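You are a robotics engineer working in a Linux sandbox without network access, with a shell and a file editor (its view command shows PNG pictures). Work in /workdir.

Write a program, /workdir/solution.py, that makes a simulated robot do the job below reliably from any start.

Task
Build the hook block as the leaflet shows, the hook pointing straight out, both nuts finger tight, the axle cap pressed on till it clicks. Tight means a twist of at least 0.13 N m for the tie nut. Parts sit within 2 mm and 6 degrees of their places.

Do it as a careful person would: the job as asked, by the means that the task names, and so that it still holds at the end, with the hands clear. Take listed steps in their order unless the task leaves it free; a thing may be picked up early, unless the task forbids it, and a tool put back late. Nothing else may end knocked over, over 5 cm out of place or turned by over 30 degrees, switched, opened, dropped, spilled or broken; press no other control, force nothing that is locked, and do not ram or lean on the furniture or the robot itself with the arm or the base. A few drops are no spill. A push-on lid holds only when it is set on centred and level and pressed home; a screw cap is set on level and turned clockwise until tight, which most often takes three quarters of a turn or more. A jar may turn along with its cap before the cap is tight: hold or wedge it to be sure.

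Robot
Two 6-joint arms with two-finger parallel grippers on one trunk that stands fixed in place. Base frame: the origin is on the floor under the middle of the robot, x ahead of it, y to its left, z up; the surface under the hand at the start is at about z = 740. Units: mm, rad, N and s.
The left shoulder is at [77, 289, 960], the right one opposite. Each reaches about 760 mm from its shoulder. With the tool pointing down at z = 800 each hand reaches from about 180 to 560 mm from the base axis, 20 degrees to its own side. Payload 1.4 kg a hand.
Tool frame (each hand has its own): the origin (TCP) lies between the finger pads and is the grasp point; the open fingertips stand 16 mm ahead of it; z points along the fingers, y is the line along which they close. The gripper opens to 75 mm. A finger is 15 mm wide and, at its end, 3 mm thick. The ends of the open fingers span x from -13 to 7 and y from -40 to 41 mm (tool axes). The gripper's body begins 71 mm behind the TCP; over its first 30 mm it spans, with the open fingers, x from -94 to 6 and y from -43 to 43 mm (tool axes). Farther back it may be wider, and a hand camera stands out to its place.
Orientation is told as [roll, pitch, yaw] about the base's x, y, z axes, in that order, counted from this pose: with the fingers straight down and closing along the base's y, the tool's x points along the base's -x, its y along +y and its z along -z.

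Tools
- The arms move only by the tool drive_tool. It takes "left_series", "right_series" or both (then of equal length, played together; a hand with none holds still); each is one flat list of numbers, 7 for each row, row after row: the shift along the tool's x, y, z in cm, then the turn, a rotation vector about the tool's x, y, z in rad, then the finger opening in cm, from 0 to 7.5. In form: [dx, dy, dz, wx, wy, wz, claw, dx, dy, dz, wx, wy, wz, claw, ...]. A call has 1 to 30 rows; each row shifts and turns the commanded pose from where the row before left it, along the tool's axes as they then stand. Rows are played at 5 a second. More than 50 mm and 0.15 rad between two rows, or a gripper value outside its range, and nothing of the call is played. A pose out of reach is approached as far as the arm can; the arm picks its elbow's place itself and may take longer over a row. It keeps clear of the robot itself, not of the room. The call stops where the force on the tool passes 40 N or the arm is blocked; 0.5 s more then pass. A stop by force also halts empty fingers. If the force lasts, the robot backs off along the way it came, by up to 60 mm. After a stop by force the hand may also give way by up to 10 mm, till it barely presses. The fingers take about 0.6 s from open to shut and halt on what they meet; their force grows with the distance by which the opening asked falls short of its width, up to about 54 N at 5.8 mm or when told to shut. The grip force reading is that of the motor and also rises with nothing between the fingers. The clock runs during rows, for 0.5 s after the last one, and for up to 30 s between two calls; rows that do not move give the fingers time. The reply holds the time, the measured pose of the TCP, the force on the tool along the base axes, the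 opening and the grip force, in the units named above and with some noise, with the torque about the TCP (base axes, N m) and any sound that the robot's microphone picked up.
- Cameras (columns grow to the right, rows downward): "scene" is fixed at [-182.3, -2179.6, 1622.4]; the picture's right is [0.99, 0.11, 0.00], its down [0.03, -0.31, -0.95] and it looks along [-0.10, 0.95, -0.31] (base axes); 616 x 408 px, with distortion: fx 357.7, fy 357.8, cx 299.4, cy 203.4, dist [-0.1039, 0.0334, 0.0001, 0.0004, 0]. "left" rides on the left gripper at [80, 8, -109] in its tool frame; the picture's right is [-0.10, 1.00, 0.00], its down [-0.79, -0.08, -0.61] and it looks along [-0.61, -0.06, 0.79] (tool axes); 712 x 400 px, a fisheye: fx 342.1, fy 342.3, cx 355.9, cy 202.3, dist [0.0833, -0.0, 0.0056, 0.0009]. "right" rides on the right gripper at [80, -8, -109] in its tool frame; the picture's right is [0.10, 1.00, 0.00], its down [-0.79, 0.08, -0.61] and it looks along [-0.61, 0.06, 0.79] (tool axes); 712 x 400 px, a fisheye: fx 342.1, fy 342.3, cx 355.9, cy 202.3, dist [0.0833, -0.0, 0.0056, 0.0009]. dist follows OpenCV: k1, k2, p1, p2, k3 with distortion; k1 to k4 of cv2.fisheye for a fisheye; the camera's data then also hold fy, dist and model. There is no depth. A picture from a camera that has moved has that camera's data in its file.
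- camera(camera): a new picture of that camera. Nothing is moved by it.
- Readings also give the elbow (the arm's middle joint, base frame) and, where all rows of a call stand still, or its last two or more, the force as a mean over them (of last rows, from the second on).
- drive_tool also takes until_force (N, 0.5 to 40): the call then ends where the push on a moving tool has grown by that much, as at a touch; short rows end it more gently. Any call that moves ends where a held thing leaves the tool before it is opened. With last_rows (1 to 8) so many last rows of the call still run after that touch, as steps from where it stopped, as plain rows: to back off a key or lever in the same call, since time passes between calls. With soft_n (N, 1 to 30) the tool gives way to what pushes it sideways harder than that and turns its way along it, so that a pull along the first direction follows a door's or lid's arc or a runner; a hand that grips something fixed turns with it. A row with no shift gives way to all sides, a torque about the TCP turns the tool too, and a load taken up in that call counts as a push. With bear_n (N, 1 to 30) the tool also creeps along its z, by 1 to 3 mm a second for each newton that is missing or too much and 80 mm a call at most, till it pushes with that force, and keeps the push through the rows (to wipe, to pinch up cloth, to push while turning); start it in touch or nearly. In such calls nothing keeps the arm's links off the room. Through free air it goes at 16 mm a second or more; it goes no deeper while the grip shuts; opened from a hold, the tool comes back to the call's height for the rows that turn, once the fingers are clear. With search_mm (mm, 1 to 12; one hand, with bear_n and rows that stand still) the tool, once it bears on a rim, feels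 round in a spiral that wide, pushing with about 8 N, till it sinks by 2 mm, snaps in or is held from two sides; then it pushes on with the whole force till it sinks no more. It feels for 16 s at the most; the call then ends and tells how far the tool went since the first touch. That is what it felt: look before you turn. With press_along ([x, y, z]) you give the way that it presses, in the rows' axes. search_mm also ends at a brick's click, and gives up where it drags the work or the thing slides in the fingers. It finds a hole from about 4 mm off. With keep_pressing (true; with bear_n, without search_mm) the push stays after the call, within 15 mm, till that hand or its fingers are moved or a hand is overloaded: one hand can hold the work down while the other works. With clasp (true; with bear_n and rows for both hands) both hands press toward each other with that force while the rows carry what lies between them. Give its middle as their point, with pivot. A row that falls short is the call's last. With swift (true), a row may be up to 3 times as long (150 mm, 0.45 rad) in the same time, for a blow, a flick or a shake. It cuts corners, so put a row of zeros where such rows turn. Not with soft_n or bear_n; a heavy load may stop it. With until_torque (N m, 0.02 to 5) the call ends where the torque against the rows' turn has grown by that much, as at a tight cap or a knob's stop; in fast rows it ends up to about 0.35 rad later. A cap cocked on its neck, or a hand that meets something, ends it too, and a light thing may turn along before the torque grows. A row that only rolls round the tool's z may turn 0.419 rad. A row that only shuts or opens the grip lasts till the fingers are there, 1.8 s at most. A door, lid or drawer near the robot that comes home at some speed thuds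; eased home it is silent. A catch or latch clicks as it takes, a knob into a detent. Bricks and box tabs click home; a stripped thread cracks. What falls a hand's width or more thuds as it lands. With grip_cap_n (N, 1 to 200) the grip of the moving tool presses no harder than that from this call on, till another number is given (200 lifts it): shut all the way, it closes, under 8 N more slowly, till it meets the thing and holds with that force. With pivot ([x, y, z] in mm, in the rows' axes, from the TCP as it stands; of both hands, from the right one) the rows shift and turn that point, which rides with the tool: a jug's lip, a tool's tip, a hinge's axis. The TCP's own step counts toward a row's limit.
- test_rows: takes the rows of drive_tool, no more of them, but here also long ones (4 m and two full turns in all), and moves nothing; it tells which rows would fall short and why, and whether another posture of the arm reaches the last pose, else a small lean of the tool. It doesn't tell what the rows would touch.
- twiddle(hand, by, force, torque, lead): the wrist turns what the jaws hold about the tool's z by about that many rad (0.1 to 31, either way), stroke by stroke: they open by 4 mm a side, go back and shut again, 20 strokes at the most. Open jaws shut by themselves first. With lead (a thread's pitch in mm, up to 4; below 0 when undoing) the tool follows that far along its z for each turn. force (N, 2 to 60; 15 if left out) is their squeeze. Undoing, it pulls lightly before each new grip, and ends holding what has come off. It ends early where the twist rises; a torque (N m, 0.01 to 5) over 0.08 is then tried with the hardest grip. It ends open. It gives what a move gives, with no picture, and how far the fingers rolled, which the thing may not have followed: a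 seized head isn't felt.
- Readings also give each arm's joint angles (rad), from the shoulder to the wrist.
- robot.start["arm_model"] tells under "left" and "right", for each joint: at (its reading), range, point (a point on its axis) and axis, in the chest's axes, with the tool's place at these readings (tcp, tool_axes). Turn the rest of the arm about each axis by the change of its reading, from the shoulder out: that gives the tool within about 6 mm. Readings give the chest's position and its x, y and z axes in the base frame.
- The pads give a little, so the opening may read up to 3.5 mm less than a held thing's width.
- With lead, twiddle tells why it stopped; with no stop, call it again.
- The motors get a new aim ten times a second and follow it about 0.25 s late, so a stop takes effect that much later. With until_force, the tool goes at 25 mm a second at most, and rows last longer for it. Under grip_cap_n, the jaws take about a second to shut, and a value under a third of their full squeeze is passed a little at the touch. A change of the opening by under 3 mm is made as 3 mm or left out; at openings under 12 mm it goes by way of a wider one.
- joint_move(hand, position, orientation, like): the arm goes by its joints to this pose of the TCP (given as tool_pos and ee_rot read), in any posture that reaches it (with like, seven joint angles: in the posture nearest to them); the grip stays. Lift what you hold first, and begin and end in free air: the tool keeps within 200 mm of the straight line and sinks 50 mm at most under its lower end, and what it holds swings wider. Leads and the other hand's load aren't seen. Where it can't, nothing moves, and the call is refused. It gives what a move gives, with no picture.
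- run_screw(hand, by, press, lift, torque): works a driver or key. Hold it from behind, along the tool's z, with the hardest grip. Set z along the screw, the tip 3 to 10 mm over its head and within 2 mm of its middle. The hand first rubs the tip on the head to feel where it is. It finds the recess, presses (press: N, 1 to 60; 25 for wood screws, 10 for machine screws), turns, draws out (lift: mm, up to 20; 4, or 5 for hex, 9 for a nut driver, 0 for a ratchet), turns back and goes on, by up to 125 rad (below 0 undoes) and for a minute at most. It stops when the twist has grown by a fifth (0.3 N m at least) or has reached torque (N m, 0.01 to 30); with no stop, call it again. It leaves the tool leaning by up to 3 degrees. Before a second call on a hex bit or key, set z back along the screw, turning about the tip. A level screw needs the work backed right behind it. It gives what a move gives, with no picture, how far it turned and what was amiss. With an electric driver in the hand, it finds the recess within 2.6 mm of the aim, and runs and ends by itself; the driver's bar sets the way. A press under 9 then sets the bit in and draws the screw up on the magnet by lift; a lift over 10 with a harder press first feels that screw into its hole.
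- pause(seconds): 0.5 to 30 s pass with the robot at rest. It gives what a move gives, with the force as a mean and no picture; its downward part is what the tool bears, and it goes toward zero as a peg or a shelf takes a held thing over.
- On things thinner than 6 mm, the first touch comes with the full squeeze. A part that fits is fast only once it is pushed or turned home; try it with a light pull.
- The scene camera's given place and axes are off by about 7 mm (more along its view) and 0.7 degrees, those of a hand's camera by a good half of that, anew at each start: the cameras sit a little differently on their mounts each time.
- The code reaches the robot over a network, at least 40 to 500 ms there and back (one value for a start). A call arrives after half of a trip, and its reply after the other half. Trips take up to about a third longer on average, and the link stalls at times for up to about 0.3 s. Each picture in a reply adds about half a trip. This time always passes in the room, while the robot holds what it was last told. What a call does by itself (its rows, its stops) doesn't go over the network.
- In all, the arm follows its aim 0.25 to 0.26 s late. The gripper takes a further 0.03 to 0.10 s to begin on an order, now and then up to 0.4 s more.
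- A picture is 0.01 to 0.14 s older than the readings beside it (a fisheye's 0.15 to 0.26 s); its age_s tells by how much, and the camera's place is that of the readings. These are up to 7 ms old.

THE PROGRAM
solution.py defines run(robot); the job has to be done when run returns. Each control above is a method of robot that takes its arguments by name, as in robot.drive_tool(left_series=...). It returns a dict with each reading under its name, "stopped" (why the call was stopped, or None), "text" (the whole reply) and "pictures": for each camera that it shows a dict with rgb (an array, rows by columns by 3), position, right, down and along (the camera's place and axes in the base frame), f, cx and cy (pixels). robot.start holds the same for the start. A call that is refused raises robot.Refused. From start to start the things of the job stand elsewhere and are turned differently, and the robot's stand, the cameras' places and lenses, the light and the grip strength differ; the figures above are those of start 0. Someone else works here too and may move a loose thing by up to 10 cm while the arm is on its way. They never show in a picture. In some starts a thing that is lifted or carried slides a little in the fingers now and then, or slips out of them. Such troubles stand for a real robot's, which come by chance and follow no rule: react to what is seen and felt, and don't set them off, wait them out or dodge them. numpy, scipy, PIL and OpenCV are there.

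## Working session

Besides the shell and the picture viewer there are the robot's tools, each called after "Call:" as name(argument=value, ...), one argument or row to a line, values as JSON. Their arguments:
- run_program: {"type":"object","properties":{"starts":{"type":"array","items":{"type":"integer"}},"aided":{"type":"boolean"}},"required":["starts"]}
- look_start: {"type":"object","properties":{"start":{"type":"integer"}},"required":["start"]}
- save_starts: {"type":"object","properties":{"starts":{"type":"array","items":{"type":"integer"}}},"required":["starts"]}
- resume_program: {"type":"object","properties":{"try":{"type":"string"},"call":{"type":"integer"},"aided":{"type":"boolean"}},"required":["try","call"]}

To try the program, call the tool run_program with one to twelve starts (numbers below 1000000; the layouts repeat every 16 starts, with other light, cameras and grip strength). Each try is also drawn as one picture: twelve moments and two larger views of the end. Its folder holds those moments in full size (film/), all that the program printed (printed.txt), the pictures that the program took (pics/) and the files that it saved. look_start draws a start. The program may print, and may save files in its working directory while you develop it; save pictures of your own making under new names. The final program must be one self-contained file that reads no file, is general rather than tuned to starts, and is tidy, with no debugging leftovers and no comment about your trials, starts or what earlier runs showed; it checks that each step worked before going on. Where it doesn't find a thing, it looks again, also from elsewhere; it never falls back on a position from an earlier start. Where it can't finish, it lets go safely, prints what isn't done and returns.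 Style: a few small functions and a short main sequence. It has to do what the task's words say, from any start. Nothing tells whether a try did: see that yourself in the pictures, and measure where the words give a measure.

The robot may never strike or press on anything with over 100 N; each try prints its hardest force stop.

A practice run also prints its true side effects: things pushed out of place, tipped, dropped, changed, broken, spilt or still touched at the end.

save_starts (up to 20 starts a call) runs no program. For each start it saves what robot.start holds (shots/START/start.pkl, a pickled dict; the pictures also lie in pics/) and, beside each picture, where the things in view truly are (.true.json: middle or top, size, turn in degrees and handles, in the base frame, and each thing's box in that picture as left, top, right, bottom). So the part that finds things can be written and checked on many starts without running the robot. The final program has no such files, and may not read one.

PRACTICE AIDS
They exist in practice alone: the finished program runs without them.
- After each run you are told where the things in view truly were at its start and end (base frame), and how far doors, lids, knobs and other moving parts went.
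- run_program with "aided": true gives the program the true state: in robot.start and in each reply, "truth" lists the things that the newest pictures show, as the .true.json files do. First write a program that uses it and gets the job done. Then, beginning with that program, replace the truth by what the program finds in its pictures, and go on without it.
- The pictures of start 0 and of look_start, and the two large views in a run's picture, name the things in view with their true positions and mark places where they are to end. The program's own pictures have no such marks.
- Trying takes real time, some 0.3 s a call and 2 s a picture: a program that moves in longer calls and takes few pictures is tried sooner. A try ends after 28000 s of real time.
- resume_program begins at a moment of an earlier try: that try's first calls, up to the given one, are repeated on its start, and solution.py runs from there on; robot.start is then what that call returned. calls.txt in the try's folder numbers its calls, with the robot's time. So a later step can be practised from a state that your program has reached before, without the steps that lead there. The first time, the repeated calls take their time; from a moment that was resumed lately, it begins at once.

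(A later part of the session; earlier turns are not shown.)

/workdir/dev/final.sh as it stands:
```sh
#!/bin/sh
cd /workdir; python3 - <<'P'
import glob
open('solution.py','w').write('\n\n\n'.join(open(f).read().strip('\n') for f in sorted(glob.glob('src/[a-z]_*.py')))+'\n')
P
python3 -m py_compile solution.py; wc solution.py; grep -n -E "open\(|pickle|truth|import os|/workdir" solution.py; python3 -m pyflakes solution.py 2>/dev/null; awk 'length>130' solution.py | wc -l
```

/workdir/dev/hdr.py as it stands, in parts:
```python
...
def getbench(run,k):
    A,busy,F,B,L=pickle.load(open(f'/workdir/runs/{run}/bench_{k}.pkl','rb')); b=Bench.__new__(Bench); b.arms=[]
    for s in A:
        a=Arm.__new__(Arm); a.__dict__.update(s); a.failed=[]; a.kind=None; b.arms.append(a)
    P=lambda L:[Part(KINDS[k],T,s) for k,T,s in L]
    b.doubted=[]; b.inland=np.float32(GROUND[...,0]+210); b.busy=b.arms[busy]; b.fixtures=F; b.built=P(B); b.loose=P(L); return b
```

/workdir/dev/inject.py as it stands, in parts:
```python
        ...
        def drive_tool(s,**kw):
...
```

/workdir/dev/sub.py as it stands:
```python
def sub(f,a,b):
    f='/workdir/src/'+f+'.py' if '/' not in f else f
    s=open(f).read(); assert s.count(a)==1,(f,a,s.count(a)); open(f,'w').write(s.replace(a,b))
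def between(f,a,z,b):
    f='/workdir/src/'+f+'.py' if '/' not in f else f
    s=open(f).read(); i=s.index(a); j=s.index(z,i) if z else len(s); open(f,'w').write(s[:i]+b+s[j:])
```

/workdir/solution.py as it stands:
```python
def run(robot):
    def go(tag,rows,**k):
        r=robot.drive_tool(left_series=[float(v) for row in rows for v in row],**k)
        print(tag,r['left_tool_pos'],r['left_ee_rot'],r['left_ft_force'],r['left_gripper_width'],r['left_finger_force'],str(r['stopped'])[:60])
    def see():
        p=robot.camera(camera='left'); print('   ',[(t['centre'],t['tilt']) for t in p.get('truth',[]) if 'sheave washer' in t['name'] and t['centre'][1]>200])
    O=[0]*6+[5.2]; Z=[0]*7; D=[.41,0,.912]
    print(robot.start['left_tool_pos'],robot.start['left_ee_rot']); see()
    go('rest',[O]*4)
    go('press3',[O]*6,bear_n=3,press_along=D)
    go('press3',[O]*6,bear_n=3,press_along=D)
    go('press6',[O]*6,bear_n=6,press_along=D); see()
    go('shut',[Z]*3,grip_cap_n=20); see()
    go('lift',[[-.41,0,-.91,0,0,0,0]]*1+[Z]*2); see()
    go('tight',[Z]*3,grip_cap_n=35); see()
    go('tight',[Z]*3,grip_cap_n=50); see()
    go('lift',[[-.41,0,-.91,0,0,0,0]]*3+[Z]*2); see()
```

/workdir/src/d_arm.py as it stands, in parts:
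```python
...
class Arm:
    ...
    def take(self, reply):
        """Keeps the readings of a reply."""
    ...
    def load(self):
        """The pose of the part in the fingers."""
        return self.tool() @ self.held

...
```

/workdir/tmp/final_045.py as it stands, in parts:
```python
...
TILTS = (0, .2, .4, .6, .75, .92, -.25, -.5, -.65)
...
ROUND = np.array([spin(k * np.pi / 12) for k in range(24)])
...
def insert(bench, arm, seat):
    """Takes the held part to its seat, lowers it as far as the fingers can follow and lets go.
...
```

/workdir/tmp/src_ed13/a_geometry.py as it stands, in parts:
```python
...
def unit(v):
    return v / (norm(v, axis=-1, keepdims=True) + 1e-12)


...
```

```bash
cd /workdir; cat dev/step.sh; cat dev/hdr.py; grep -n "CHECKPOINT" runs/048_start221/trace.txt | head; sh dev/step.sh 048_start221 3 | head -60 | cut -c1-220
```

```text
#!/bin/sh
# step.sh RUN STEP [pattern]
awk -v k=$2 '/^STEP/{on=($2==k)} on' /workdir/runs/$1/trace.txt | grep -E "${3:-.}" | sed -E 's/ +/ /g; s/\[ /[/g; s/ \]/]/g' | cut -c1-${4:-170}
import sys,pickle,glob,time; sys.path.insert(0,'/workdir/dev')
for f in sorted(glob.glob('/workdir/src/[a-y]_*.py')): exec(compile(open(f).read(),f,'exec'))
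from util import load,pics,sheet,camR
from base import ori
np.set_printoptions(linewidth=200,suppress=True,precision=2)
DEG=np.array([57.3,57.3,57.3,1,1,1])
def draw(view,items,crop=None,k=3,gamma=.8):
    """items: list of (T,outline or shape,colour)"""
    im=(255*(view.rgb.clip(0,255)/255)**gamma).astype('u1'); pts=[]
    for T,o,col in items:
        if callable(o): o=o(carry(inv(T),view.T[:3,3]))
        pts.append((view.project(carry(T,o[:,:3])),col))
    if crop is None: x0,y0,x1,y1=0,0,712,400
    elif np.isscalar(crop):
        m=(pts[0][0].min(0)+pts[0][0].max(0))/2; x0=int(np.clip(m[0]-crop,0,712-2*crop));y0=int(np.clip(m[1]-crop,0,400-2*crop));x1=x0+2*crop;y1=y0+2*crop
    else: x0,y0,x1,y1=crop
    im=cv2.resize(im[y0:y1,x0:x1],None,fx=k,fy=k,interpolation=cv2.INTER_CUBIC)
    for uv,col in pts:
        for u,v in uv:
            if abs(u)<2000 and abs(v)<2000: cv2.circle(im,(int(((u-x0+.5)*k-.5)*16),int(((v-y0+.5)*k-.5)*16)),14,col,-1,cv2.LINE_AA,4)
    return im
def getlog(run):
    LOG,VS=pickle.load(open(f'/workdir/runs/{run}/log.pkl','rb')); out=[]
    hue_of={s:np.median([wood_colour(dict(rgb=cv2.imdecode(d['picture']['rgb'],1))) for d in [d for d in VS if d['side']==s][:9]] or [np.ones(3)],axis=0) for s in('left','right')}
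    for d in VS:
        p=dict(d['picture']); p['rgb']=cv2.imdecode(p['rgb'],1)
        class A: mount=d['mount']; hue=hue_of[d['side']]
        v=Arm.view(A,p,d['T']@inv(d['mount']),d['width']); v.__dict__.update({k:d[k] for k in d if k not in('picture','T')}); v.picture=p; out.append(v)
    return LOG,out
def getviews(run,filt):
    LOG,VS=pickle.load(open(f'/workdir/runs/{run}/log.pkl','rb'))
    hue_of={s:np.median([wood_colour(dict(rgb=cv2.imdecode(d['picture']['rgb'],1))) for d in [d for d in VS if d['side']==s][:9]] or [np.ones(3)],axis=0) for s in('left','right')}
    for d in VS:
        if not filt(d): continue
        p=dict(d['picture']); p['rgb']=cv2.imdecode(p['rgb'],1)
        class A: mount=d['mount']; hue=hue_of[d['side']]
        v=Arm.view(A,p,d['T']@inv(d['mount']),d['width']); v.__dict__.update({k:d[k] for k in d if k not in('picture','T')}); yield v
def getbench(run,k):
    A,busy,F,B,L=pickle.load(open(f'/workdir/runs/{run}/bench_{k}.pkl','rb')); b=Bench.__new__(Bench); b.arms=[]
    for s in A:
        a=Arm.__new__(Arm); a.__dict__.update(s); a.failed=[]; a.kind=None; b.arms.append(a)
    P=lambda L:[Part(KINDS[k],T,s) for k,T,s in L]
    b.doubted=[]; b.inland=np.float32(GROUND[...,0]+210); b.busy=b.arms[busy]; b.fixtures=F; b.built=P(B); b.loose=P(L); return b
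2:CHECKPOINT 0 call 38
21:CHECKPOINT 1 call 83
42:CHECKPOINT 2 call 126
66:CHECKPOINT 3 call 192
94:CHECKPOINT 4 call 270
111:CHECKPOINT 5 call 306
127:CHECKPOINT 6 call 339
STEP 3 washer ['210984', '210984']
 plan left 6.0 at [88. 435. -0.] tilts 0.41 0.40 goal [0. 24. 46.] seats
 locate #194 [87.2 434.3 -0.9] true-est [0.8 0.7 0.4] tilt 0/1
 locate #197 [86.5 435.2 -1.2] true-est [1.6 -0.1 0.7] tilt 0/2
 press3 #203 tip [88.7 434.9 0.] load [80. 459.2 -7.6] F [-4.8, -2.0, 6.4] w 51.9 
EVENT #204 None stopped in row 1 (left hand): the held thing left the tool; the comman
 jaws0 #204 tip [91.5 436.4 1.4] load [82.9 460.8 -6.1] F [3.0, 0.2, 1.5] w 0.0 : the held thing left the tool; the commanded pose is now the 
 jaws52.0 #205 tip [92.9 434.9 1.3] load [84.4 459.2 -6.5] F [3.6, -0.8, 1.3] w 51.9 
TROUBLE the fingers missed the washer
 notice 6 [(118.0, -126.0, -1.0, 0.77, 'true-est [1.3 0.8 0.5] tilt 0/2')]
 notice 6 [(119.0, -125.0, 1.0, 0.76, 'true-est [0.2 0.5 -1.1] tilt 0/1')]
 plan right 7.2 at [119. -125. 1.] tilts 0.42 0.40 goal [0. 24. 46.] seats
 locate #234 [116.9 -124.2 2.8] true-est [2.2 -0.8 -3.3] tilt 0/2
 locate #236 [116.5 -122.9 2.6] true-est [2.6 -2.1 -3.1] tilt 0/3
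 press3 #242 tip [118.8 -122.3 4.8] load [112.1 -124.1 19.2] F [-1.9, -1.0, 6.0] w 51.9 
 jaws0 #243 tip [119.9 -123.6 4.8] load [113.1 -125.5 19.2] F [-5.3, -0.7, 3.6] w 35.7 
 took #244 0.62 off [-0.1 2.1 0. 0.3 -0.3 0.1] w 35.7 true-est [3.7 -1.1 21.6] tilt 0/1
 watch #247 jig 0.67 [1.6 -0.1 -0.8] at [1.3 24.5 97.7] lean [0.4 1.] moved [0 1 0 0 0 0] true-est [0.7 0.4 -0.2] tilt 1/1
 watch #252 jig 0.70 [0.7 -1. 0.1] at [0.9 23. 78.6] lean [0. -0.] moved [0 1 0 0 0 0] true-est [0.1 1. -0.1] tilt 0/0
 watch #257 jig 0.72 [0.2 0. -0.1] at [0.1 24.8 76.7] lean [0.2 0.1] moved [0 1 0 0 0 0] true-est [-0.1 0.2 -0.2] tilt 0/0
 watch #262 jig 0.72 [-0.2 0.5 0.2] at [-0.3 24.3 78.6] lean [0.2 -0.2] moved [0 1 0 0 0 0] true-est [0.2 0.7 -0.1] tilt 0/0
 stir0.7 #263 tip [1.8 27.9 71.4] load [0. 24.4 69.6] F [-3.2, -2.0, -0.8] w 35.7 
 shift[0 0 -4] #264 tip [1.4 27.7 68.3] load [-0.5 24.2 66.5] F [-3.2, -0.7, 0.3] w 35.7 
 watch #265 jig 0.68 [0.3 -0.4 -0.1] at [-0.1 23.8 66.4] lean [0.4 0.3] moved [0 1 0 0 0 0] true-est [0.1 0.2 0.1] tilt 0/0
 shift[0. 0. -20.4] #266 tip [1.5 27.8 47.3] load [-0.2 24.3 45.4] F [-1.2, 0.0, 1.1] w 35.7 
 jaws52.0 #267 tip [1.8 28.6 46.7] load [-0. 25.1 44.9] F [0.1, 1.6, 0.8] w 51.6 
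 inspect #270 0.79 [-0. 0. -0.1] lean [-1.3 -0.6] yaw -0.0 true-est [0. 0. 0.5] tilt 1/0
CHECKPOINT 4 call 270
```

```bash
cd /workdir && cat dev/devlib.py | head -150; cat dev/x7.py
```

```text
# ---- dev only
import sys, pickle, os, time, traceback, base64
np.set_printoptions(linewidth=200,suppress=True,precision=2)
DEG=np.array([57.3,57.3,57.3,1,1,1])
LOG=[]
class Spy:
    def __init__(s,robot): s.r=robot; s.start=robot.start; s.Refused=robot.Refused; s.n=0; s.truth=robot.start.get('truth'); s.npic=0
    def __getattr__(s,name):
        f=getattr(s.r,name)
        def call(**kw):
            rep=f(**kw); s.n+=1
            if 'truth' in rep: s.truth=rep['truth']
            if name=='camera': s.npic+=1
            if any('leant' in k for k in rep): tr('EVENT #%d'%s.n,[k for k in rep if 'leant' in k])
            if rep.get('heard') or 'left the tool' in str(rep.get('stopped')): tr('EVENT #%d'%s.n,rep.get('heard'),str(rep.get('stopped'))[:70])
            LOG.append(('call',s.n,name,kw,{k:v for k,v in rep.items() if k!='pictures'}))
            return rep
        return call
_view=Arm.view
class Rec: pass
def _v(self,picture,tool,width):
    v=_view(self,picture,tool,width); r=v.rec=Rec(); r.picture=dict(picture,rgb=cv2.imencode('.png',picture['rgb'])[1])
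    r.side=self.side; r.tool=tool; r.width=width; r.n=self.robot.n; r.truth=self.robot.truth; r.mount=self.mount; r.T0=v.T0=v.T.copy(); r.T=v.T; r.item=None; r.tag=sys._getframe(2).f_code.co_name+' '+STEP[0]
    VIEWS.append(r); return v
VIEWS=[]; Arm.view=_v
def dump(): pickle.dump((LOG,[r.__dict__ for r in VIEWS]),open('log.pkl','wb'))
def arm_state(a): return {k:v for k,v in a.__dict__.items() if k not in('robot','reply','kind')}
def true_of(robot,name,J):
    return [np.array(t['centre'])-J for t in robot.truth if t['name']==name]
def st(a,tag):
    r=a.reply; h=a.side
    print(tag,'tip',carry(a.tool(),(0,0,16)),'F',r[h+'_ft_force'],'M',r[h+'_wrist_torque'],'w',a.width,'g',r[h+'_finger_force'],(r['stopped'] or '')[28:90],r['time'],'#',a.robot.n)
def restore(robot,fn):
    arms=[]
    for s in pickle.load(open(fn,'rb')):
        a=Arm.__new__(Arm); a.__dict__.update(s); a.robot=robot; a.reply=robot.start
        if a.side+'_tool_pos' in robot.start: a.take(robot.start)
        arms.append(a)
    return arms

STEP=['']; TR=open('trace.txt','w')
def tr(*a): print(*a,file=TR,flush=True)
def st(a,tag):
    r=a.reply; h=a.side
    tr(' ',tag,'#%d'%a.robot.n,'tip',carry(a.tool(),(0,0,16)).round(1),'load',a.load()[:3,3].round(1),'F',r[h+'_ft_force'],'w',a.width,(r['stopped'] or '')[28:90],r.get('heard',''))
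def save(b,k):
    P=lambda L:[(KINDS.index(p.kind),p.T,p.score) for p in L]
    pickle.dump(([arm_state(a) for a in b.arms],b.arms.index(b.busy),b.fixtures,P(b.built),P(b.loose)),open(f'bench_{k}.pkl','wb')); tr('CHECKPOINT',k,'call',b.busy.robot.n)
def load_bench(robot,run,k):
    A,busy,F,B,L=pickle.load(open(f'/workdir/runs/{run}/bench_{k}.pkl','rb')); b=Bench.__new__(Bench); b.arms=[]
    for s in A:
        a=Arm.__new__(Arm); a.failed=[]; a.clicked=False; a.kind=None; a.hue=np.array([180.,150,113]); a.__dict__.update(s); a.robot=robot; a.reply=robot.start; b.arms.append(a)
        if a.side+'_tool_pos' in robot.start: a.take(robot.start)
    P=lambda L:[Part(KINDS[k],T,s) for k,T,s in L]
    b.doubted=[]; b.inland=np.float32(GROUND[...,0]+210); b.busy=b.arms[busy]; b.fixtures=F; b.built=P(B); b.loose=P(L); return b
def wrap(owner,name,after):
    f=owner[name] if isinstance(owner,dict) else getattr(owner,name)
    def g(*a,**k):
        r=f(*a,**k); after(r,*a,**k); return r
    if isinstance(owner,dict): owner[name]=g
    else: setattr(owner,name,g)
G=globals(); JIG=[None]
def truths(robot,kind):
    for t in robot.truth or []:
        if t['name']=='studded cheek': JIG[0]=np.array([*t['centre'][:2],740.])
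    if JIG[0] is None or not robot.truth: return []
    key=kind.name.split()[-1]
    return [(np.array(t['centre'])-JIG[0],t['tilt'],t['yaw']) for t in robot.truth if (t['name'].split()[-1]==key or t['name'].split()[0]==key in('crosshead','spacer')) and t['name']!='studded cheek']
def nearest_truth(robot,kind,T):
    c=carry(T,(-1.8,-40,28) if kind is CROSSHEAD else (0,0,kind.bodies[0][4]/2)); L=truths(robot,kind)
    if not L: return ''
    p,tilt,yaw=min(L,key=lambda t:norm(t[0]-c)); return 'true-est %s tilt %d/%.0f'%((p-c).round(1),tilt,np.degrees(np.arccos(T[2,2].clip(-1,1))))
for name in('shift','press','jaws','stir'): wrap(Arm,name,lambda r,a,*x,name=name,**k:st(a,name+str(np.round(x[0],1))))
wrap(Arm,'learn',lambda r,a,v,*x:setattr(v.rec,'T',v.T) or STEP[0] and setattr(a,'last','jig %.2f %s'%(r,gap(v.T0,v.T)[3:].round(1))))
wrap(G,'plan',lambda m,b,s:tr(' plan',m.arm.side,'%.1f'%m.cost,'at',m.part.T[:3,3].round(),'tilts %.2f %.2f'%(np.arccos(-(m.part.T@m.reach)[2,2].clip(-1,1)),np.arccos(-(m.goal@m.part.kind.grips[m.grip])[2,2].clip(-1,1))),'goal',m.goal[:3,3].round(),'seats' if m.seats else 'RELAY'))
wrap(G,'locate',lambda r,b,a,p,s:(setattr(VIEWS[-1],'item',(KINDS.index(p.kind),p.T)),tr('  locate #%d'%a.robot.n,p.T[:3,3].round(1),nearest_truth(a.robot,p.kind,p.T))))
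def _watched(ok,b,a,*x):
    T=a.load(); VIEWS[-1].item=(KINDS.index(a.kind),T); VIEWS[-1].tag=sys._getframe(2).f_code.co_name+' '+STEP[0]; slid=a.taken is not a.__dict__.get('was'); a.was=a.taken
    tr('  watch #%d'%a.robot.n,a.__dict__.pop('last',''),'at',T[:3,3].round(1),'lean',(T[:2,2]*57.3).round(1),'moved',(gap(a.first,a.held)*DEG).round().astype(int),'SLID' if slid else '','' if ok else 'UNSEEN',nearest_truth(a.robot,a.kind,T))
wrap(G,'watch',_watched)
def _took(r,b,m):
    a=m.arm; a.was=a.first=a.taken; v=VIEWS[-1]; T=v.tool@a.held; v.item=(KINDS.index(a.kind),T); v.grip=a.grip; v.held=a.held
    tr('  took #%d %.2f'%(v.n,a.match),'off',(gap(inv(a.grip),a.held)*DEG).round(1),'w',a.width,nearest_truth(a.robot,a.kind,T))
wrap(G,'take',_took)
wrap(G,'inspect',lambda p,b,s:(setattr(VIEWS[-1],'item',(KINDS.index(p.kind),p.T)),tr('  inspect #%d %.2f'%(b.busy.robot.n,p.score),(p.T[:3,3]-s.pose()[:3,3]).round(1),'lean',(p.T[:2,2]*57.3).round(1),'yaw %.1f'%(rotvec(p.T)[2]*57.3),nearest_truth(b.busy.robot,p.kind,s.pose()))) if p else tr('  inspect NONE'))
wrap(G,'straddle',lambda r,b,a,n,reach,lead:tr('  straddle #%d'%a.robot.n,'short',(r*DEG).round(1),'miss',(gap(a.tool(),n.T@reach)*DEG).round(1),a.__dict__.pop('last',''),a.reply['time']))
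wrap(G,'twist',lambda r,a,n,ang,pace:(setattr(VIEWS[-1],'item',(6,n.T@spin(r))),tr('  twist #%d %.2f/%.2f z %.1f'%(a.robot.n,r,ang,n.T[2,3]),a.side,'tilt %.2f'%np.arccos(-a.tool()[2,2].clip(-1,1)),'q6 %.2f'%a.q[5],a.reply[a.side+'_ft_force'],a.width,'STOP' if a.reply['stopped'] else '',nearest_truth(a.robot,NUT,n.T))))
wrap(Bench,'notice',lambda r,b,V,lost=None:STEP[0] and tr('  notice',len(V),[(*p.T[:3,3].round().tolist(),round(float(p.score),2),nearest_truth(b.busy.robot,p.kind,p.T)) for p in b.loose if p.kind.name==STEP[0]]))
def _ti(self,*a): Exception.__init__(self,*a); tr('TROUBLE',*a)
Trouble.__init__=_ti
def run(robot):
    robot=Spy(robot)
    try:
        if RESUME: b=load_bench(robot,*RESUME); robot.n=int(open(f'/workdir/runs/{RESUME[0]}/trace.txt').read().split(f'CHECKPOINT {RESUME[1]} call ')[1].split()[0])
        else: b=Bench(robot); b.survey(); tr('LOOSE',[(p.kind.name,*p.T[:3,3].round().tolist(),round(float(p.score),2)) for p in b.loose])
        save(b,len(b.built))
        for k,seat in list(enumerate(SEATS))[len(b.built):]:
            STEP[0]=seat.kind.name; tr('STEP',k,seat.kind.name,rss())
            build(b,seat); save(b,k+1)
        STEP[0]='crosshead'; tr('STEP 14 hook'); straighten(b,SEATS[9]); print('DONE')
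    except Exception as e: print('FAILED',repr(e)); tr(traceback.format_exc()[-600:])
    try: withdraw(b)
    except Exception: traceback.print_exc()
    tr('cpu',time.process_time(),rss()); dump()
```

```bash
cd /workdir && ls -d runs/04[1-8]* | tr '\n' ' '; cat > tmp/d17.py <<'E'
exec(open('/workdir/dev/hdr.py').read())
import re
for run in sys.argv[1:]:
    run=run.split('/')[-1]
    try: LOG,VS=pickle.load(open(f'/workdir/runs/{run}/log.pkl','rb'))
    except Exception as e: continue
    calls={c[1]:c for c in LOG}
    for i,d in enumerate(VS):
        if d['tag'].endswith('washer') and d['item'] is not None and 'held' in d:
            a,b=VS[i-2],VS[i-1]
            out=[]
            for e in (a,b):
                T=e['item'][1]; R=e['tool'][:3,:3]; y=unit(R[:,1]*(1,1,0)); x=np.cross(y,(0,0,1))
                out+=[np.degrees(T[:3,2]@y),np.degrees(T[:3,2]@x)]
            tool=d['tool']; n=d['n']; s=d['side']
            p0,p1=(np.array(calls[n-k][4][s+'_tool_pos']) for k in (2,1))
            print(run[4:],s[0],n,'roll/pitch of fit',np.round(out,1),'tool roll %.1f'%np.degrees(-tool[2,1]),'tilt %.2f'%np.arccos(-tool[2,2]),'z %.1f'%b['item'][1][2,3],'moved',p1-p0,'w',d['width'],'q3 %.2f'%calls[n-1][4][s+'_joint angles'][3])
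E
python3 tmp/d17.py runs/048_*
```

```text
runs/041_start48 runs/041_start50 runs/041_start51 runs/041_start52 runs/041_start53 runs/041_start55 runs/041_start56 runs/041_start57 runs/041_start58 runs/041_start60 runs/041_start61 runs/041_start62 runs/042_start64 runs/042_start65 runs/042_start66 runs/042_start67 runs/042_start68 runs/042_start69 runs/042_start70 runs/042_start71 runs/042_start72 runs/042_start73 runs/042_start74 runs/042_start75 runs/043_start67 runs/043_start69 runs/043_start71 runs/043_start72 runs/043_start74 runs/043_start76 runs/043_start77 runs/043_start78 runs/043_start79 runs/043_start83 runs/043_start84 runs/043_start98 runs/044_start72 runs/045_start104 runs/045_start105 runs/045_start106 runs/045_start107 runs/045_start108 runs/045_start109 runs/045_start110 runs/045_start111 runs/045_start112 runs/045_start113 runs/045_start114 runs/045_start115 runs/046_start116 runs/046_start117 runs/046_start118 runs/046_start119 runs/046_start120 runs/046_start125 runs/046_start127 runs/046_start129 runs/046_start131 runs/046_start132 runs/046_start133 runs/046_start135 runs/047_start125 runs/047_start140 runs/047_start141 runs/047_start142 runs/047_start145 runs/047_start147 runs/047_start149 runs/047_start157 runs/047_start173 runs/047_start77 runs/048_start200 runs/048_start203 runs/048_start204 runs/048_start205 runs/048_start206 runs/048_start209 runs/048_start212 runs/048_start215 runs/048_start221 runs/048_start225 runs/048_start237 runs/048_start253 start200 l 50 roll/pitch of fit [-0.2  0.5 -0.4  0.5] tool roll 0.5 tilt 0.39 z 0.7 moved [-3.1 -0.1 -0.6] w 35.6 q3 1.88
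start200 l 165 roll/pitch of fit [ 0.5  0.   0.1 -0.1] tool roll 0.4 tilt 0.40 z 0.4 moved [ 0.6 -0.2 -0.1] w 35.6 q3 2.39
start200 l 291 roll/pitch of fit [-0.4  0.5 -0.5  0.5] tool roll 0.1 tilt 0.39 z -2.2 moved [ 0.2 -2.5  0. ] w 35.6 q3 0.91
start203 r 51 roll/pitch of fit [ -4.  -26.   -4.3 -27. ] tool roll -4.9 tilt 0.50 z 8.0 moved [ 0.9  0.2 -1.3] w 36.1 q3 1.23
start203 r 144 roll/pitch of fit [ 0.1  0.  -0.6  0.1] tool roll -0.2 tilt 0.01 z -1.2 moved [ 1.5 -0.3 -0.3] w 37.0 q3 1.54
start203 r 240 roll/pitch of fit [-0.9 -0.1 -0.3 -0.1] tool roll -0.2 tilt 0.40 z -2.0 moved [0.9 0.7 0. ] w 36.8 q3 1.11
start204 r 50 roll/pitch of fit [-1.4 13.1 -0.4 11.6] tool roll -0.4 tilt 0.20 z 3.8 moved [ 1.  -0.7 -0.2] w 35.2 q3 1.10
start204 r 164 roll/pitch of fit [ 0.5  0.2 -0.5  0.6] tool roll -0.3 tilt 0.02 z -0.4 moved [0.6 0.  0.2] w 36.8 q3 1.29
start204 l 253 roll/pitch of fit [-0.3  1.3 -0.3  0.4] tool roll 0.1 tilt 0.40 z -2.2 moved [ 0.7 -0.7  0. ] w 35.4 q3 1.25
start205 l 48 roll/pitch of fit [-0.6  0.3  0.   0.6] tool roll -0.1 tilt 0.19 z 16.6 moved [-0.3 -0.5 -0.5] w 36.0 q3 2.07
start205 l 182 roll/pitch of fit [-0.8  0.7 -0.6  0.4] tool roll 0.2 tilt 0.39 z -0.4 moved [-0.5 -2.3 -0.6] w 36.7 q3 1.34
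start205 r 278 roll/pitch of fit [ 0.1 -2.2  0.2 -1.6] tool roll 0.1 tilt 0.43 z 2.5 moved [ 0.5 -0.4 -0.4] w 35.5 q3 0.96
start206 l 49 roll/pitch of fit [ 1.  -1.   0.5 -2.7] tool roll 0.1 tilt 0.45 z 16.5 moved [0.7 0.7 0.1] w 35.4 q3 2.25
start206 l 147 roll/pitch of fit [-0.2  0.4 -0.7  0.3] tool roll 0.3 tilt 0.39 z 0.0 moved [-1.3 -0.3 -0.3] w 36.0 q3 1.86
start206 r 269 roll/pitch of fit [ 0.  -0.1 -0.2 -0.5] tool roll -0.2 tilt 0.77 z -1.7 moved [2.2 2.  0.6] w 35.4 q3 0.88
start209 l 50 roll/pitch of fit [ 11.7 -33.8  10.6 -33.7] tool roll 12.9 tilt 0.44 z 11.4 moved [-0.8  0.1 -1.5] w 36.3 q3 2.05
start209 l 175 roll/pitch of fit [0.8 0.2 1.2 0.3] tool roll 0.4 tilt 0.01 z -1.1 moved [-2.8 -0.7 -0.2] w 36.0 q3 1.46
start209 l 282 roll/pitch of fit [-0.1  1.7 -0.4  0.8] tool roll -0.1 tilt 0.27 z -1.6 moved [ 0.  -0.3  0.1] w 35.6 q3 1.98
start212 r 51 roll/pitch of fit [-0.5 -0.2 -0.3 -0.5] tool roll -0.4 tilt 0.21 z -0.1 moved [ 0.5 -0.3  0.1] w 35.7 q3 1.27
start212 l 198 roll/pitch of fit [-1.2  0.4 -1.3  0.3] tool roll -1.2 tilt 0.40 z -0.8 moved [ 1.  -0.1  0.1] w 36.4 q3 2.27
start212 l 299 roll/pitch of fit [-0.3 -0.1  0.2 -0.5] tool roll -0.2 tilt 0.41 z -0.4 moved [-0.3  1.1  0. ] w 36.7 q3 2.34
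start215 l 52 roll/pitch of fit [ 0.1  0.5  0.1 -0.1] tool roll -0.1 tilt 0.20 z -1.4 moved [ 1.5 -0.5  0.1] w 35.7 q3 1.93
start215 l 161 roll/pitch of fit [-1.5 10.2 -1.1 10.5] tool roll -0.6 tilt 0.21 z 1.6 moved [ 0.  -0.5  0. ] w 36.5 q3 1.18
start215 l 293 roll/pitch of fit [-0.5 -0.3 -0.6 -0.2] tool roll -0.1 tilt 0.40 z -1.3 moved [ 0.9 -1.5  0. ] w 35.7 q3 0.98
start221 l 52 roll/pitch of fit [-0.   1.  -0.4  0.8] tool roll -0.2 tilt 0.18 z 16.1 moved [ 0.6 -1.1  0. ] w 36.9 q3 2.06
start221 r 244 roll/pitch of fit [-0.6 -1.7 -0.5 -2.8] tool roll -0.2 tilt 0.46 z 2.6 moved [ 1.1 -1.3 -0.2] w 35.7 q3 1.03
start225 l 49 roll/pitch of fit [ 12.3 -32.8  12.7 -33.4] tool roll 15.7 tilt 0.46 z 10.8 moved [ 0.1  0.3 -0.4] w 36.9 q3 2.08
start225 l 187 roll/pitch of fit [0.7 0.6 1.1 0.5] tool roll 0.4 tilt 0.01 z -1.3 moved [ 1.6  0.  -0.4] w 36.5 q3 1.22
start225 l 283 roll/pitch of fit [ 0.3  0.5  0.1 -0.2] tool roll 0.0 tilt 0.25 z -1.9 moved [-0.2  0.4  0.1] w 35.7 q3 1.94
start237 l 48 roll/pitch of fit [-0.1  0.4  0.6  0.3] tool roll 0.6 tilt 0.20 z 16.6 moved [ 1.3 -0.2  0.2] w 36.6 q3 2.05
start237 l 170 roll/pitch of fit [-0.9 -0.2 -0.3 -1.2] tool roll -0.0 tilt 0.42 z -1.5 moved [ 0.5 -1.9  0. ] w 36.7 q3 1.47
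start237 r 264 roll/pitch of fit [-0.6 -2.4 -0.2 -0.5] tool roll -0.2 tilt 0.41 z 3.6 moved [ 0.3  0.1 -0.3] w 35.3 q3 0.92
start253 l 50 roll/pitch of fit [-0.6 -0.2 -0.6  0.5] tool roll -0.3 tilt 0.19 z 17.2 moved [ 0.4  0.2 -0.7] w 36.4 q3 2.07
start253 l 209 roll/pitch of fit [-0.3  0.  -0.7 -0.9] tool roll -0.1 tilt 0.41 z -0.4 moved [ 1.  -1.5 -0.4] w 37.0 q3 1.45
start253 r 320 roll/pitch of fit [-0.2 -1.4  0.4 -0.9] tool roll 0.4 tilt 0.42 z 1.5 moved [1.5 1.6 0. ] w 35.8 q3 0.94
```

```bash
cd /workdir && cat > tmp/d18.py <<'E'
exec(open('/workdir/dev/hdr.py').read())
run='048_start221'
LOG,VS=pickle.load(open(f'/workdir/runs/{run}/log.pkl','rb'))
calls={c[1]:c for c in LOG}
for e in VS:
    if e['n'] in (194,197):
        T=e['item'][1]; R=e['tool'][:3,:3]; y=unit(R[:,1]*(1,1,0)); x=np.cross(y,(0,0,1))
        print(e['n'],np.degrees(T[:3,2]@y),np.degrees(T[:3,2]@x),'tool roll',np.degrees(-R[2,1]))
b=getbench(run,3); a=[a for a in b.arms if a.side=='left'][0]
for n in range(193,206):
    r=calls[n][4]
    if 'left_tool_pos' in r:
        a.take(r); T=a.tool(); print(n,calls[n][2],T[:3,3].round(1),'roll %.1f tilt %.1f'%(np.degrees(-T[2,1]),np.degrees(np.arccos(-T[2,2]))),a.q,r['left_ft_force'],r['left_wrist_torque'],r['left_gripper_width'])
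print(a.__dict__.keys())
E
python3 tmp/d18.py; sed -n 1,128p src/d_arm.py
```

```text
194 -0.41636258118923897 0.6664447763933111 tool roll -0.08685831980522324
197 -0.15836769852329827 -1.732429786948777 tool roll -0.4371454388853455
193 drive_tool [ 88.  430.9  73.4] roll -0.1 tilt 23.3 [-0.21  0.8   1.37  0.55  1.67  0.33] [0.7, 0.2, 0.7] [-0.01, 0.04, -0.02] 75.0
195 drive_tool [ 82.6 434.4  40.1] roll -0.4 tilt 22.2 [-0.22  0.85  1.41  0.47  1.66  0.32] [-0.6, -0.4, 1.4] [0.03, 0.02, 0.05] 75.0
196 drive_tool [ 85.5 434.7  40.6] roll -0.4 tilt 22.2 [-0.22  0.87  1.39  0.48  1.66  0.32] [0.4, -0.1, 0.9] [0.05, 0.02, 0.0] 75.0
198 drive_tool [ 84.1 433.4  36.3] roll -0.1 tilt 24.5 [-0.21  0.84  1.47  0.39  1.67  0.31] [0.3, 1.3, 0.7] [0.0, 0.02, -0.02] 51.9
199 drive_tool [ 82.7 434.   35.4] roll -0.2 tilt 24.9 [-0.21  0.83  1.49  0.38  1.68  0.32] [1.9, -0.1, -1.4] [-0.02, 0.01, -0.01] 51.9
200 drive_tool [ 83.5 434.5  37.5] roll -0.3 tilt 24.9 [-0.22  0.83  1.48  0.38  1.68  0.32] [-4.0, -0.7, 0.9] [-0.01, 0.01, 0.07] 51.9
201 drive_tool [ 83.9 434.5  37.5] roll -0.3 tilt 25.0 [-0.22  0.83  1.48  0.38  1.68  0.32] [-1.5, 0.4, 1.1] [-0.01, 0.01, 0.0] 51.9
202 drive_tool [ 83.2 431.9  18.4] roll -0.0 tilt 24.2 [-0.21  0.87  1.48  0.35  1.67  0.32] [-0.1, 0.5, 1.7] [0.01, 0.02, -0.04] 51.9
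203 drive_tool [ 83.1 431.6  14.6] roll -0.2 tilt 24.0 [-0.21  0.88  1.48  0.34  1.67  0.32] [-4.8, -2.0, 6.4] [0.12, 0.09, 0.0] 51.9
204 drive_tool [ 85.7 433.   15.9] roll -0.3 tilt 25.0 [-0.21  0.88  1.49  0.33  1.67  0.31] [3.0, 0.2, 1.5] [-0.01, 0.04, 0.01] 0.0
205 drive_tool [ 86.9 431.5  15.8] roll 0.4 tilt 25.2 [-0.21  0.88  1.49  0.32  1.67  0.32] [3.6, -0.8, 1.3] [0.05, 0.05, 0.06] 51.9
dict_keys(['side', 'sign', 'zero', 'range', 'axes', 'points', 'flange', 'mount', 'base', 'state', 'doubt', 'hue', 'opening', 'failed', 'clicked', 'span', 'match', 'grip', 'taken', 'held', 'reading', 'q', 'width', 'q_seen', 'was', 'first', 'last', 'kind', 'reply'])
# ---------------------------------------------------------------- arms

DOWN = pose(turn=np.diag([-1., 1, -1]))
JOINTS = [0, 1, 3, 4, 5, 6]
TIP = 16.0
OPEN = 75.0
TRAVEL_HEIGHT = 155.0
BEAM = pose((0, 0, 800)), 166, 440, 0, 58  # the robot's base, which overhangs the table, in its own frame


class Arm:
    """An arm and its camera. Its readings are off; a Kalman filter learns by how much from views of the jig.

    The filter's state: a step of the base (6), a step of the flange (6), the joints' offsets (6),
    their give under weight (6), a shift that grows as the elbow straightens (3) and their play at the moment (6).
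    """
    PLAY = .004
    DOUBT = np.diag(np.square([.008, .008, .08, 40, 40, 5] + [.006] * 3 + [1] * 3 + [.02, .03, .04, .06, .04, .06]
                              + [0, .02, .02, .02, .02, 0] + [10, 4, 5] + [PLAY] * 6))

    def __init__(self, robot, side):
        self.robot, self.side, self.sign = robot, side, 1 if side == 'left' else -1
        model, chest = robot.start['arm_model'][side], np.array(robot.start['chest position'])
        self.zero, self.range = np.array(model['at'])[JOINTS], np.array(model['range'])[JOINTS] + (.1, -.1)
        self.axes, self.points = unit(np.array(model['axis'])[JOINTS]), np.array(model['point'])[JOINTS] + chest
        self.flange = pose(model['tcp'] + chest, Rotation.from_matrix(np.transpose(model['tool_axes'])).as_matrix())
        self.mount = pose((80, 8 * self.sign, -109),
                          Rotation.from_euler('xyz', [-37.7, 0, 90 + 5.6 * self.sign], degrees=True).as_matrix())
        self.base = pose((0, 0, -740))
        self.state, self.doubt = np.zeros(33), self.DOUBT
        self.hue, self.opening, self.failed, self.clicked = np.ones(3), OPEN, [], False
        self.kind, self.span, self.match = None, 0, 0.
        self.grip = self.taken = self.held = np.eye(4)
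        self.take(robot.start)
        self.q_seen = self.q

    def take(self, reply):
        """Keeps the readings of a reply."""
        self.reply = reply
        turn = Rotation.from_euler('xyz', reply[self.side + '_ee_rot']).as_matrix()
        self.reading = pose(reply[self.side + '_tool_pos'], turn) @ DOWN
        self.q = np.array(reply[self.side + '_joint angles'])[JOINTS]
        self.width = reply[self.side + '_gripper_width']
        self.clicked |= any(sound in str(reply.get('heard')) for sound in ('snap', 'click'))

    def chain(self, q):
        """The tool's pose as it would be read at these joint angles, and how it moves with each joint."""
        turns = Rotation.from_rotvec(((q - self.zero)[..., None] * self.axes).reshape(-1, 3)).as_matrix()
        links = np.tile(np.eye(4), q.shape + (1, 1))
        links[..., :3, :3] = turns.reshape(q.shape + (3, 3))
        links[..., :3, 3] = self.points - np.einsum('...jab,jb->...ja', links[..., :3, :3], self.points)
        for j in range(1, 6):
            links[..., j, :, :] = links[..., j - 1, :, :] @ links[..., j, :, :]
        T = links[..., 5, :, :] @ self.flange
        axes = np.einsum('...jab,jb->...ja', links[..., :3, :3], self.axes)
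        points = np.einsum('...jab,jb->...ja', links[..., :3, :3], self.points) + links[..., :3, 3]
        return T, np.concatenate([axes, np.cross(axes, T[..., None, :3, 3] - points)], -1)

    def true_pose(self, q, state=None):
        s = self.state if state is None else state
        T, motion = self.chain(q)
        weight = T[..., None, :3, :3] @ (-40, 0, -110)
        lever = (motion[..., 3:] + np.cross(motion[..., :3], weight))[..., 2] / 400
        fading = np.exp(-norm(q - self.q_seen, axis=-1, keepdims=True))
        true = self.chain(q + s[12:18] + s[18:24] * lever + s[27:] * fading)[0]
        true[..., :3, 3] += s[24:27] * np.maximum(0, 1.5 - q[..., 2:3])
        return nudged(self.base, s[:6]) @ true @ pose(s[9:12], s[6:9])

    def tool(self, q=None, reading=None):
        """Where the tool truly is."""
        q, reading = (self.q, self.reading) if q is None else (q, reading)
        return self.true_pose(q) @ inv(self.chain(q)[0]) @ reading

    def solve(self, goals):
        """Joint angles for each of these tool poses, and whether they reach it."""
        goals = np.asarray(goals)
        x, y = np.moveaxis((inv(self.base) @ goals)[..., :2, :], -2, 0)
        away, across = x[..., 3] + 1j * y[..., 3] - complex(*self.points[0, :2]), y[..., 1] - 1j * x[..., 1]
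        q = np.tile([0, .6, 1.5, 1, 1.57, 0], away.shape + (1,))
        q[..., 0], q[..., 5] = -self.sign * np.angle([away, away / across])
        scale, (low, high) = np.repeat([1, 1 / 200], 3), self.range.T
        for _ in range(25):
            T = self.true_pose(q)
            miss = np.stack([rotvec(goals @ inv(T)), (goals - T)[..., :3, 3]], -2) @ self.base[:3, :3]
            miss = (miss.reshape(q.shape) * scale)[..., None]
            if abs(miss).max() < 1e-4:
                break
            motion = self.chain(q)[1] * scale
            motion *= np.where((motion @ miss)[..., 0] < 0, q > low, q < high)[..., None]
            damping = (1e-3 + .1 * norm(miss, axis=-2, keepdims=True)) * np.eye(6)
            step = np.linalg.solve(motion @ motion.swapaxes(-1, -2) + damping, motion @ miss)[..., 0]
            q = np.clip(q + step / np.maximum(1, 2 * abs(step).max(-1, keepdims=True)), low, high)
        return q, norm(self.true_pose(q) - goals, axis=(-1, -2)) < .3

    def learn(self, view, q, solids):
        """Fits the jig in a view taken at q; corrects the view and the filter. Returns how well it matched."""
        fading = np.r_[np.ones(27), np.full(6, np.exp(-norm(q - self.q_seen) - .05))]
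        self.state, self.q_seen = self.state * fading, q
        self.doubt = self.doubt * np.outer(fading, fading) + np.diag((1 - fading ** 2) * self.PLAY ** 2)
        before = self.true_pose(q)
        effect = np.array([gap(np.eye(4), before @ inv(self.true_pose(q, self.state + step)))
                           for step in np.eye(33) * 1e-5]).T * 1e5
        doubt = effect @ self.doubt @ effect.T + spread(3e-4, 3e-4, .1, .1)
        search = int(np.clip(4 * np.sqrt(doubt[3, 3] + doubt[4, 4]), 8, 40))
        reaches = (12, 8, 6, 4, 3, 2, 1.5, 1.5) if search > 15 else (5, 4, 3, 2, 1.5, 1.5)
        T, match, told = view.fit(jig_outline, np.eye(4), doubt, solids, search, reaches=reaches)
        if match > .35:
            step, self.doubt = fuse(self.doubt @ effect.T, doubt, gap(np.eye(4), T), told, self.doubt)
            self.state = self.state + step
            view.T = inv(T) @ view.T
        return match

    def find_fingers(self, pictures):
        """Learns from the fingers' outlines where the camera sits on the hand."""
        shifts = []
        for picture in pictures:
            view = View(picture, DOWN @ self.mount, self.hue)
            fits = [view.fit(lambda eye: finger_outline(OPEN), DOWN, spread(.004, .004, 6, 6), search=30,
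                             start=raised(DOWN, z), reaches=(6, 4, 3, 2, 1.5)) for z in (-10, -3, 3, 10)]
            shifts.append(max(fits, key=lambda fit: fit[1])[:2])
        shifts = [gap(DOWN, T) for T, match in shifts if match > .9 * max(match for _, match in shifts)]
        self.mount = inv(nudged(DOWN, np.mean(shifts, axis=0))) @ DOWN @ self.mount

    def view(self, picture, tool, width):
        """A picture as a view, with the hand's own pixels marked."""
        view = View(picture, tool @ self.mount, self.hue)
        slices = finger_slices() + (0, width / 2, 0)
        pieces = [np.vstack(pair) * (1, side, 1) for pair in zip(slices, slices[1:]) for side in (1, -1)]
```

```bash
cd /workdir && cat > solution.py <<'E'
def run(robot):
    def go(tag,rows,**k):
        r=robot.drive_tool(left_series=[float(v) for row in rows for v in row],**k)
        print(tag,r['left_tool_pos'],r['left_ee_rot'],r['left_ft_force'],r['left_gripper_width'],r['left_finger_force'],str(r['stopped'])[:60])
    def see():
        p=robot.camera(camera='left'); print('   ',[(t['centre'],t['tilt']) for t in p.get('truth',[]) if 'sheave washer' in t['name'] and t['centre'][1]>200])
    O=[0]*6+[5.2]; Z=[0]*7; D=[.41,0,.912]
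    go('shut',[Z]*3,grip_cap_n=50); see()
    go('lift',[[-.41,0,-.91,0,0,0,0]]*3+[Z]*2); see()
E
```

```text
(no output)
```

Call:
resume_program(
  try="048_start221",
  call=203,
  aided=true,
)

```text
start 221: the program ran to its end; ended at 419 s after 4 calls; force stops 0; side effects: none; picture: runs/053_start221/film.png
truly, at the start (base frame, mm): sheave washer middle [553.0, 406.0, 741.0], turned 179.0 degrees; sheave bush middle [498.0, 373.0, 748.0], turned -154.0 degrees; rope sheave middle [393.0, 155.0, 748.0], turned -91.0 degrees; sheave washer middle [368.0, 158.0, 757.0], turned -130.0 degrees; sheave bush middle [419.0, 390.0, 748.0], turned 128.0 degrees; rope sheave middle [322.0, 333.0, 748.0], turned 57.0 degrees; sheave washer middle [584.0, -154.0, 741.0], turned 121.0 degrees; spacer tube middle [565.0, 53.0, 761.0], turned 105.0 degrees; spacer tube middle [358.0, 14.0, 761.0], turned 157.0 degrees; crosshead with hook middle [412.0, -426.0, 759.0], turned 98.0 degrees; drilled cheek middle [590.0, -336.0, 760.0], turned -74.0 degrees; tie nut middle [335.0, -465.0, 746.0], turned -70.0 degrees; tie nut middle [294.0, -47.0, 746.0], turned -77.0 degrees; axle cap middle [310.0, -152.0, 746.0], turned 104.0 degrees; studded cheek middle [465.0, -29.0, 786.0], turned -90.0 degrees; hook rest middle [450.0, -290.0, 748.0], turned -90.0 degrees
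truly, at the end (base frame, mm): sheave washer middle [905.0, 557.0, 741.0], turned 1.0 degrees; sheave bush middle [498.0, 373.0, 748.0], turned -154.0 degrees; rope sheave middle [465.0, -4.0, 767.0], turned -122.0 degrees; rope sheave middle [322.0, 333.0, 748.0], turned 57.0 degrees; sheave washer middle [584.0, -154.0, 741.0], turned 121.0 degrees; spacer tube middle [565.0, 53.0, 761.0], turned 105.0 degrees; spacer tube middle [358.0, 14.0, 761.0], turned 157.0 degrees; crosshead with hook middle [412.0, -426.0, 759.0], turned 98.0 degrees; drilled cheek middle [590.0, -336.0, 760.0], turned -74.0 degrees; tie nut middle [335.0, -465.0, 746.0], turned -70.0 degrees; tie nut middle [294.0, -47.0, 746.0], turned -77.0 degrees; axle cap middle [310.0, -152.0, 746.0], turned 104.0 degrees; long washer rest middle [550.0, 240.0, 748.0], turned -90.0 degrees; hook rest middle [450.0, -290.0, 748.0], turned -90.0 degrees; studded cheek middle [465.0, -29.0, 786.0], turned -90.0 degrees; cheek rest middle [590.0, -336.0, 748.0], turned -74.0 degrees
shut [553.7, 409.6, 760.7] [-0.056, -0.459, 0.564] [-0.1, -0.3, 1.3] 0.0 43.0 stopped in row 1 (left hand): the held thing left the tool; 
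    [([905.0, 557.0, 741.0], 0)]
lift [552.5, 410.0, 789.0] [-0.056, -0.457, 0.566] [1.0, 0.3, -1.7] 0.0 43.1 None
    [([905.0, 557.0, 741.0], 0)]
```

```bash
cd /workdir && sed -i 's/grip_cap_n=50/grip_cap_n=35/' solution.py; grep -h "jaws0" runs/048_*/trace.txt | head -0; python3 - <<'E'
import pickle,glob
for r in sorted(glob.glob('runs/048_*')):
    LOG,_=pickle.load(open(r+'/log.pkl','rb')); out={}
    for c in LOG:
        if c[3].get('grip_cap_n'):
            s='left' if 'left_series' in c[3] else 'right'
            out.setdefault(c[3]['grip_cap_n'],[]).append(c[4][s+'_finger_force'])
    print(r,{k:round(float(sorted(v)[len(v)//2])) for k,v in sorted(out.items())})
E
```

```text
runs/048_start200 {15: 12, 25: 23, 40: 35, 50: 46, 60: 59}
runs/048_start203 {25: 21, 40: 32, 50: 54, 60: 54}
runs/048_start204 {25: 23, 40: 35, 50: 47, 60: 59}
runs/048_start205 {25: 23, 40: 37, 50: 48, 60: 56}
runs/048_start206 {25: 24, 40: 36, 50: 47, 60: 60}
runs/048_start209 {25: 22, 40: 35, 50: 47, 60: 59}
runs/048_start212 {25: 22, 40: 35, 50: 46, 60: 58}
runs/048_start215 {25: 23, 40: 36, 50: 52, 60: 52}
runs/048_start221 {40: 34, 50: 48, 60: 57}
runs/048_start225 {25: 22, 40: 35, 50: 46, 60: 59}
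runs/048_start237 {25: 21, 40: 33, 50: 48, 60: 56}
runs/048_start253 {25: 21, 40: 34, 50: 47, 60: 56}
```

Call:
resume_program(
  try="048_start221",
  call=203,
  aided=true,
)

```text
start 221: the program ran to its end; ended at 418 s after 4 calls; force stops 0; side effects: hb washer0 is still touched; picture: runs/054_start221/film.png
truly, at the start (base frame, mm): sheave washer middle [553.0, 406.0, 741.0], turned 179.0 degrees; sheave bush middle [498.0, 373.0, 748.0], turned -154.0 degrees; rope sheave middle [393.0, 155.0, 748.0], turned -91.0 degrees; sheave washer middle [368.0, 158.0, 757.0], turned -130.0 degrees; sheave bush middle [419.0, 390.0, 748.0], turned 128.0 degrees; rope sheave middle [322.0, 333.0, 748.0], turned 57.0 degrees; sheave washer middle [584.0, -154.0, 741.0], turned 121.0 degrees; spacer tube middle [565.0, 53.0, 761.0], turned 105.0 degrees; spacer tube middle [358.0, 14.0, 761.0], turned 157.0 degrees; crosshead with hook middle [412.0, -426.0, 759.0], turned 98.0 degrees; drilled cheek middle [590.0, -336.0, 760.0], turned -74.0 degrees; tie nut middle [335.0, -465.0, 746.0], turned -70.0 degrees; tie nut middle [294.0, -47.0, 746.0], turned -77.0 degrees; axle cap middle [310.0, -152.0, 746.0], turned 104.0 degrees; studded cheek middle [465.0, -29.0, 786.0], turned -90.0 degrees; hook rest middle [450.0, -290.0, 748.0], turned -90.0 degrees
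truly, at the end (base frame, mm): sheave washer middle [557.0, 409.0, 766.0], turned 164.0 degrees; sheave bush middle [498.0, 373.0, 748.0], turned -154.0 degrees; rope sheave middle [465.0, -4.0, 767.0], turned -122.0 degrees; rope sheave middle [322.0, 333.0, 748.0], turned 57.0 degrees; sheave washer middle [584.0, -154.0, 741.0], turned 121.0 degrees; spacer tube middle [565.0, 53.0, 761.0], turned 105.0 degrees; spacer tube middle [358.0, 14.0, 761.0], turned 157.0 degrees; crosshead with hook middle [412.0, -426.0, 759.0], turned 98.0 degrees; drilled cheek middle [590.0, -336.0, 760.0], turned -74.0 degrees; tie nut middle [335.0, -465.0, 746.0], turned -70.0 degrees; tie nut middle [294.0, -47.0, 746.0], turned -77.0 degrees; axle cap middle [310.0, -152.0, 746.0], turned 104.0 degrees; long washer rest middle [550.0, 240.0, 748.0], turned -90.0 degrees; hook rest middle [450.0, -290.0, 748.0], turned -90.0 degrees; studded cheek middle [465.0, -29.0, 786.0], turned -90.0 degrees; cheek rest middle [590.0, -336.0, 748.0], turned -74.0 degrees
shut [554.1, 409.6, 759.9] [-0.054, -0.461, 0.564] [2.1, 0.3, 5.0] 35.7 33.1 None
    [([560.0, 410.0, 742.0], 0)]
lift [550.8, 409.5, 785.7] [-0.05, -0.45, 0.564] [-0.3, -0.3, -1.1] 35.7 33.3 None
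    [([557.0, 409.0, 766.0], 1)]
```

```bash
cd /workdir && cp -r src tmp/src_ed15 && python3 - <<'E'
import sys; sys.path.insert(0,'dev')
from sub import sub
sub('f_parts',"for tilt in TILTS]}, 50, ROUND, .05)","for tilt in TILTS]}, 35, ROUND, .05)")
E
sh dev/final.sh; cp solution.py tmp/final_055.py; diff tmp/final_045.py solution.py; df -h /workdir | tail -1; du -sh runs
```

```text
 1733 11159 83311 solution.py
2
368c368
<     their give under weight (6) and their play at the moment (6).
---
>     their give under weight (6), a shift that grows as the elbow straightens (3) and their play at the moment (6).
372c372
<                               + [0, .02, .02, .02, .02, 0] + [PLAY] * 6))
---
>                               + [0, .02, .02, .02, .02, 0] + [10, 4, 5] + [PLAY] * 6))
383c383
<         self.state, self.doubt = np.zeros(30), self.DOUBT
---
>         self.state, self.doubt = np.zeros(33), self.DOUBT
418c418,419
<         true = self.chain(q + s[12:18] + s[18:24] * lever + s[24:] * fading)[0]
---
>         true = self.chain(q + s[12:18] + s[18:24] * lever + s[27:] * fading)[0]
>         true[..., :3, 3] += s[24:27] * np.maximum(0, 1.5 - q[..., 2:3])
449c450
<         fading = np.r_[np.ones(24), np.full(6, np.exp(-norm(q - self.q_seen) - .05))]
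---
>         fading = np.r_[np.ones(27), np.full(6, np.exp(-norm(q - self.q_seen) - .05))]
454c455
<                            for step in np.eye(30) * 1e-5]).T * 1e5
---
>                            for step in np.eye(33) * 1e-5]).T * 1e5
853c854
<               {38: [grip(z, tilt) for z in (0, -4) for tilt in TILTS]}, 50, ROUND, .05)
---
>               {38: [grip(z, tilt) for z in (0, -4) for tilt in TILTS]}, 35, ROUND, .05)
1441a1443,1452
> def peek(bench, arm, above):
>     """Over its seat the cheek hides the jig: looks at it from either side, with the arm bent and loaded alike."""
>     shoulder = pose(carry(arm.base, arm.points[0]))
>     places = np.array([shoulder @ spin(swing) @ inv(shoulder) @ above for swing in (0, -.17, .17)])
>     costs = rate(arm, CHEEK, places, bench.solids(), held=True)[:, 0]
>     for place in places[1:][costs[1:] < costs[0] + 8]:
>         arm.travel(place @ inv(arm.held))
>         watch(bench, arm)
> 
> 
1452a1464,1465
>         if seat.kind is CHEEK:
>             peek(bench, arm, raised(entry, 15))
/dev/vda        252G   19G   63G  24% /
17G	runs
```

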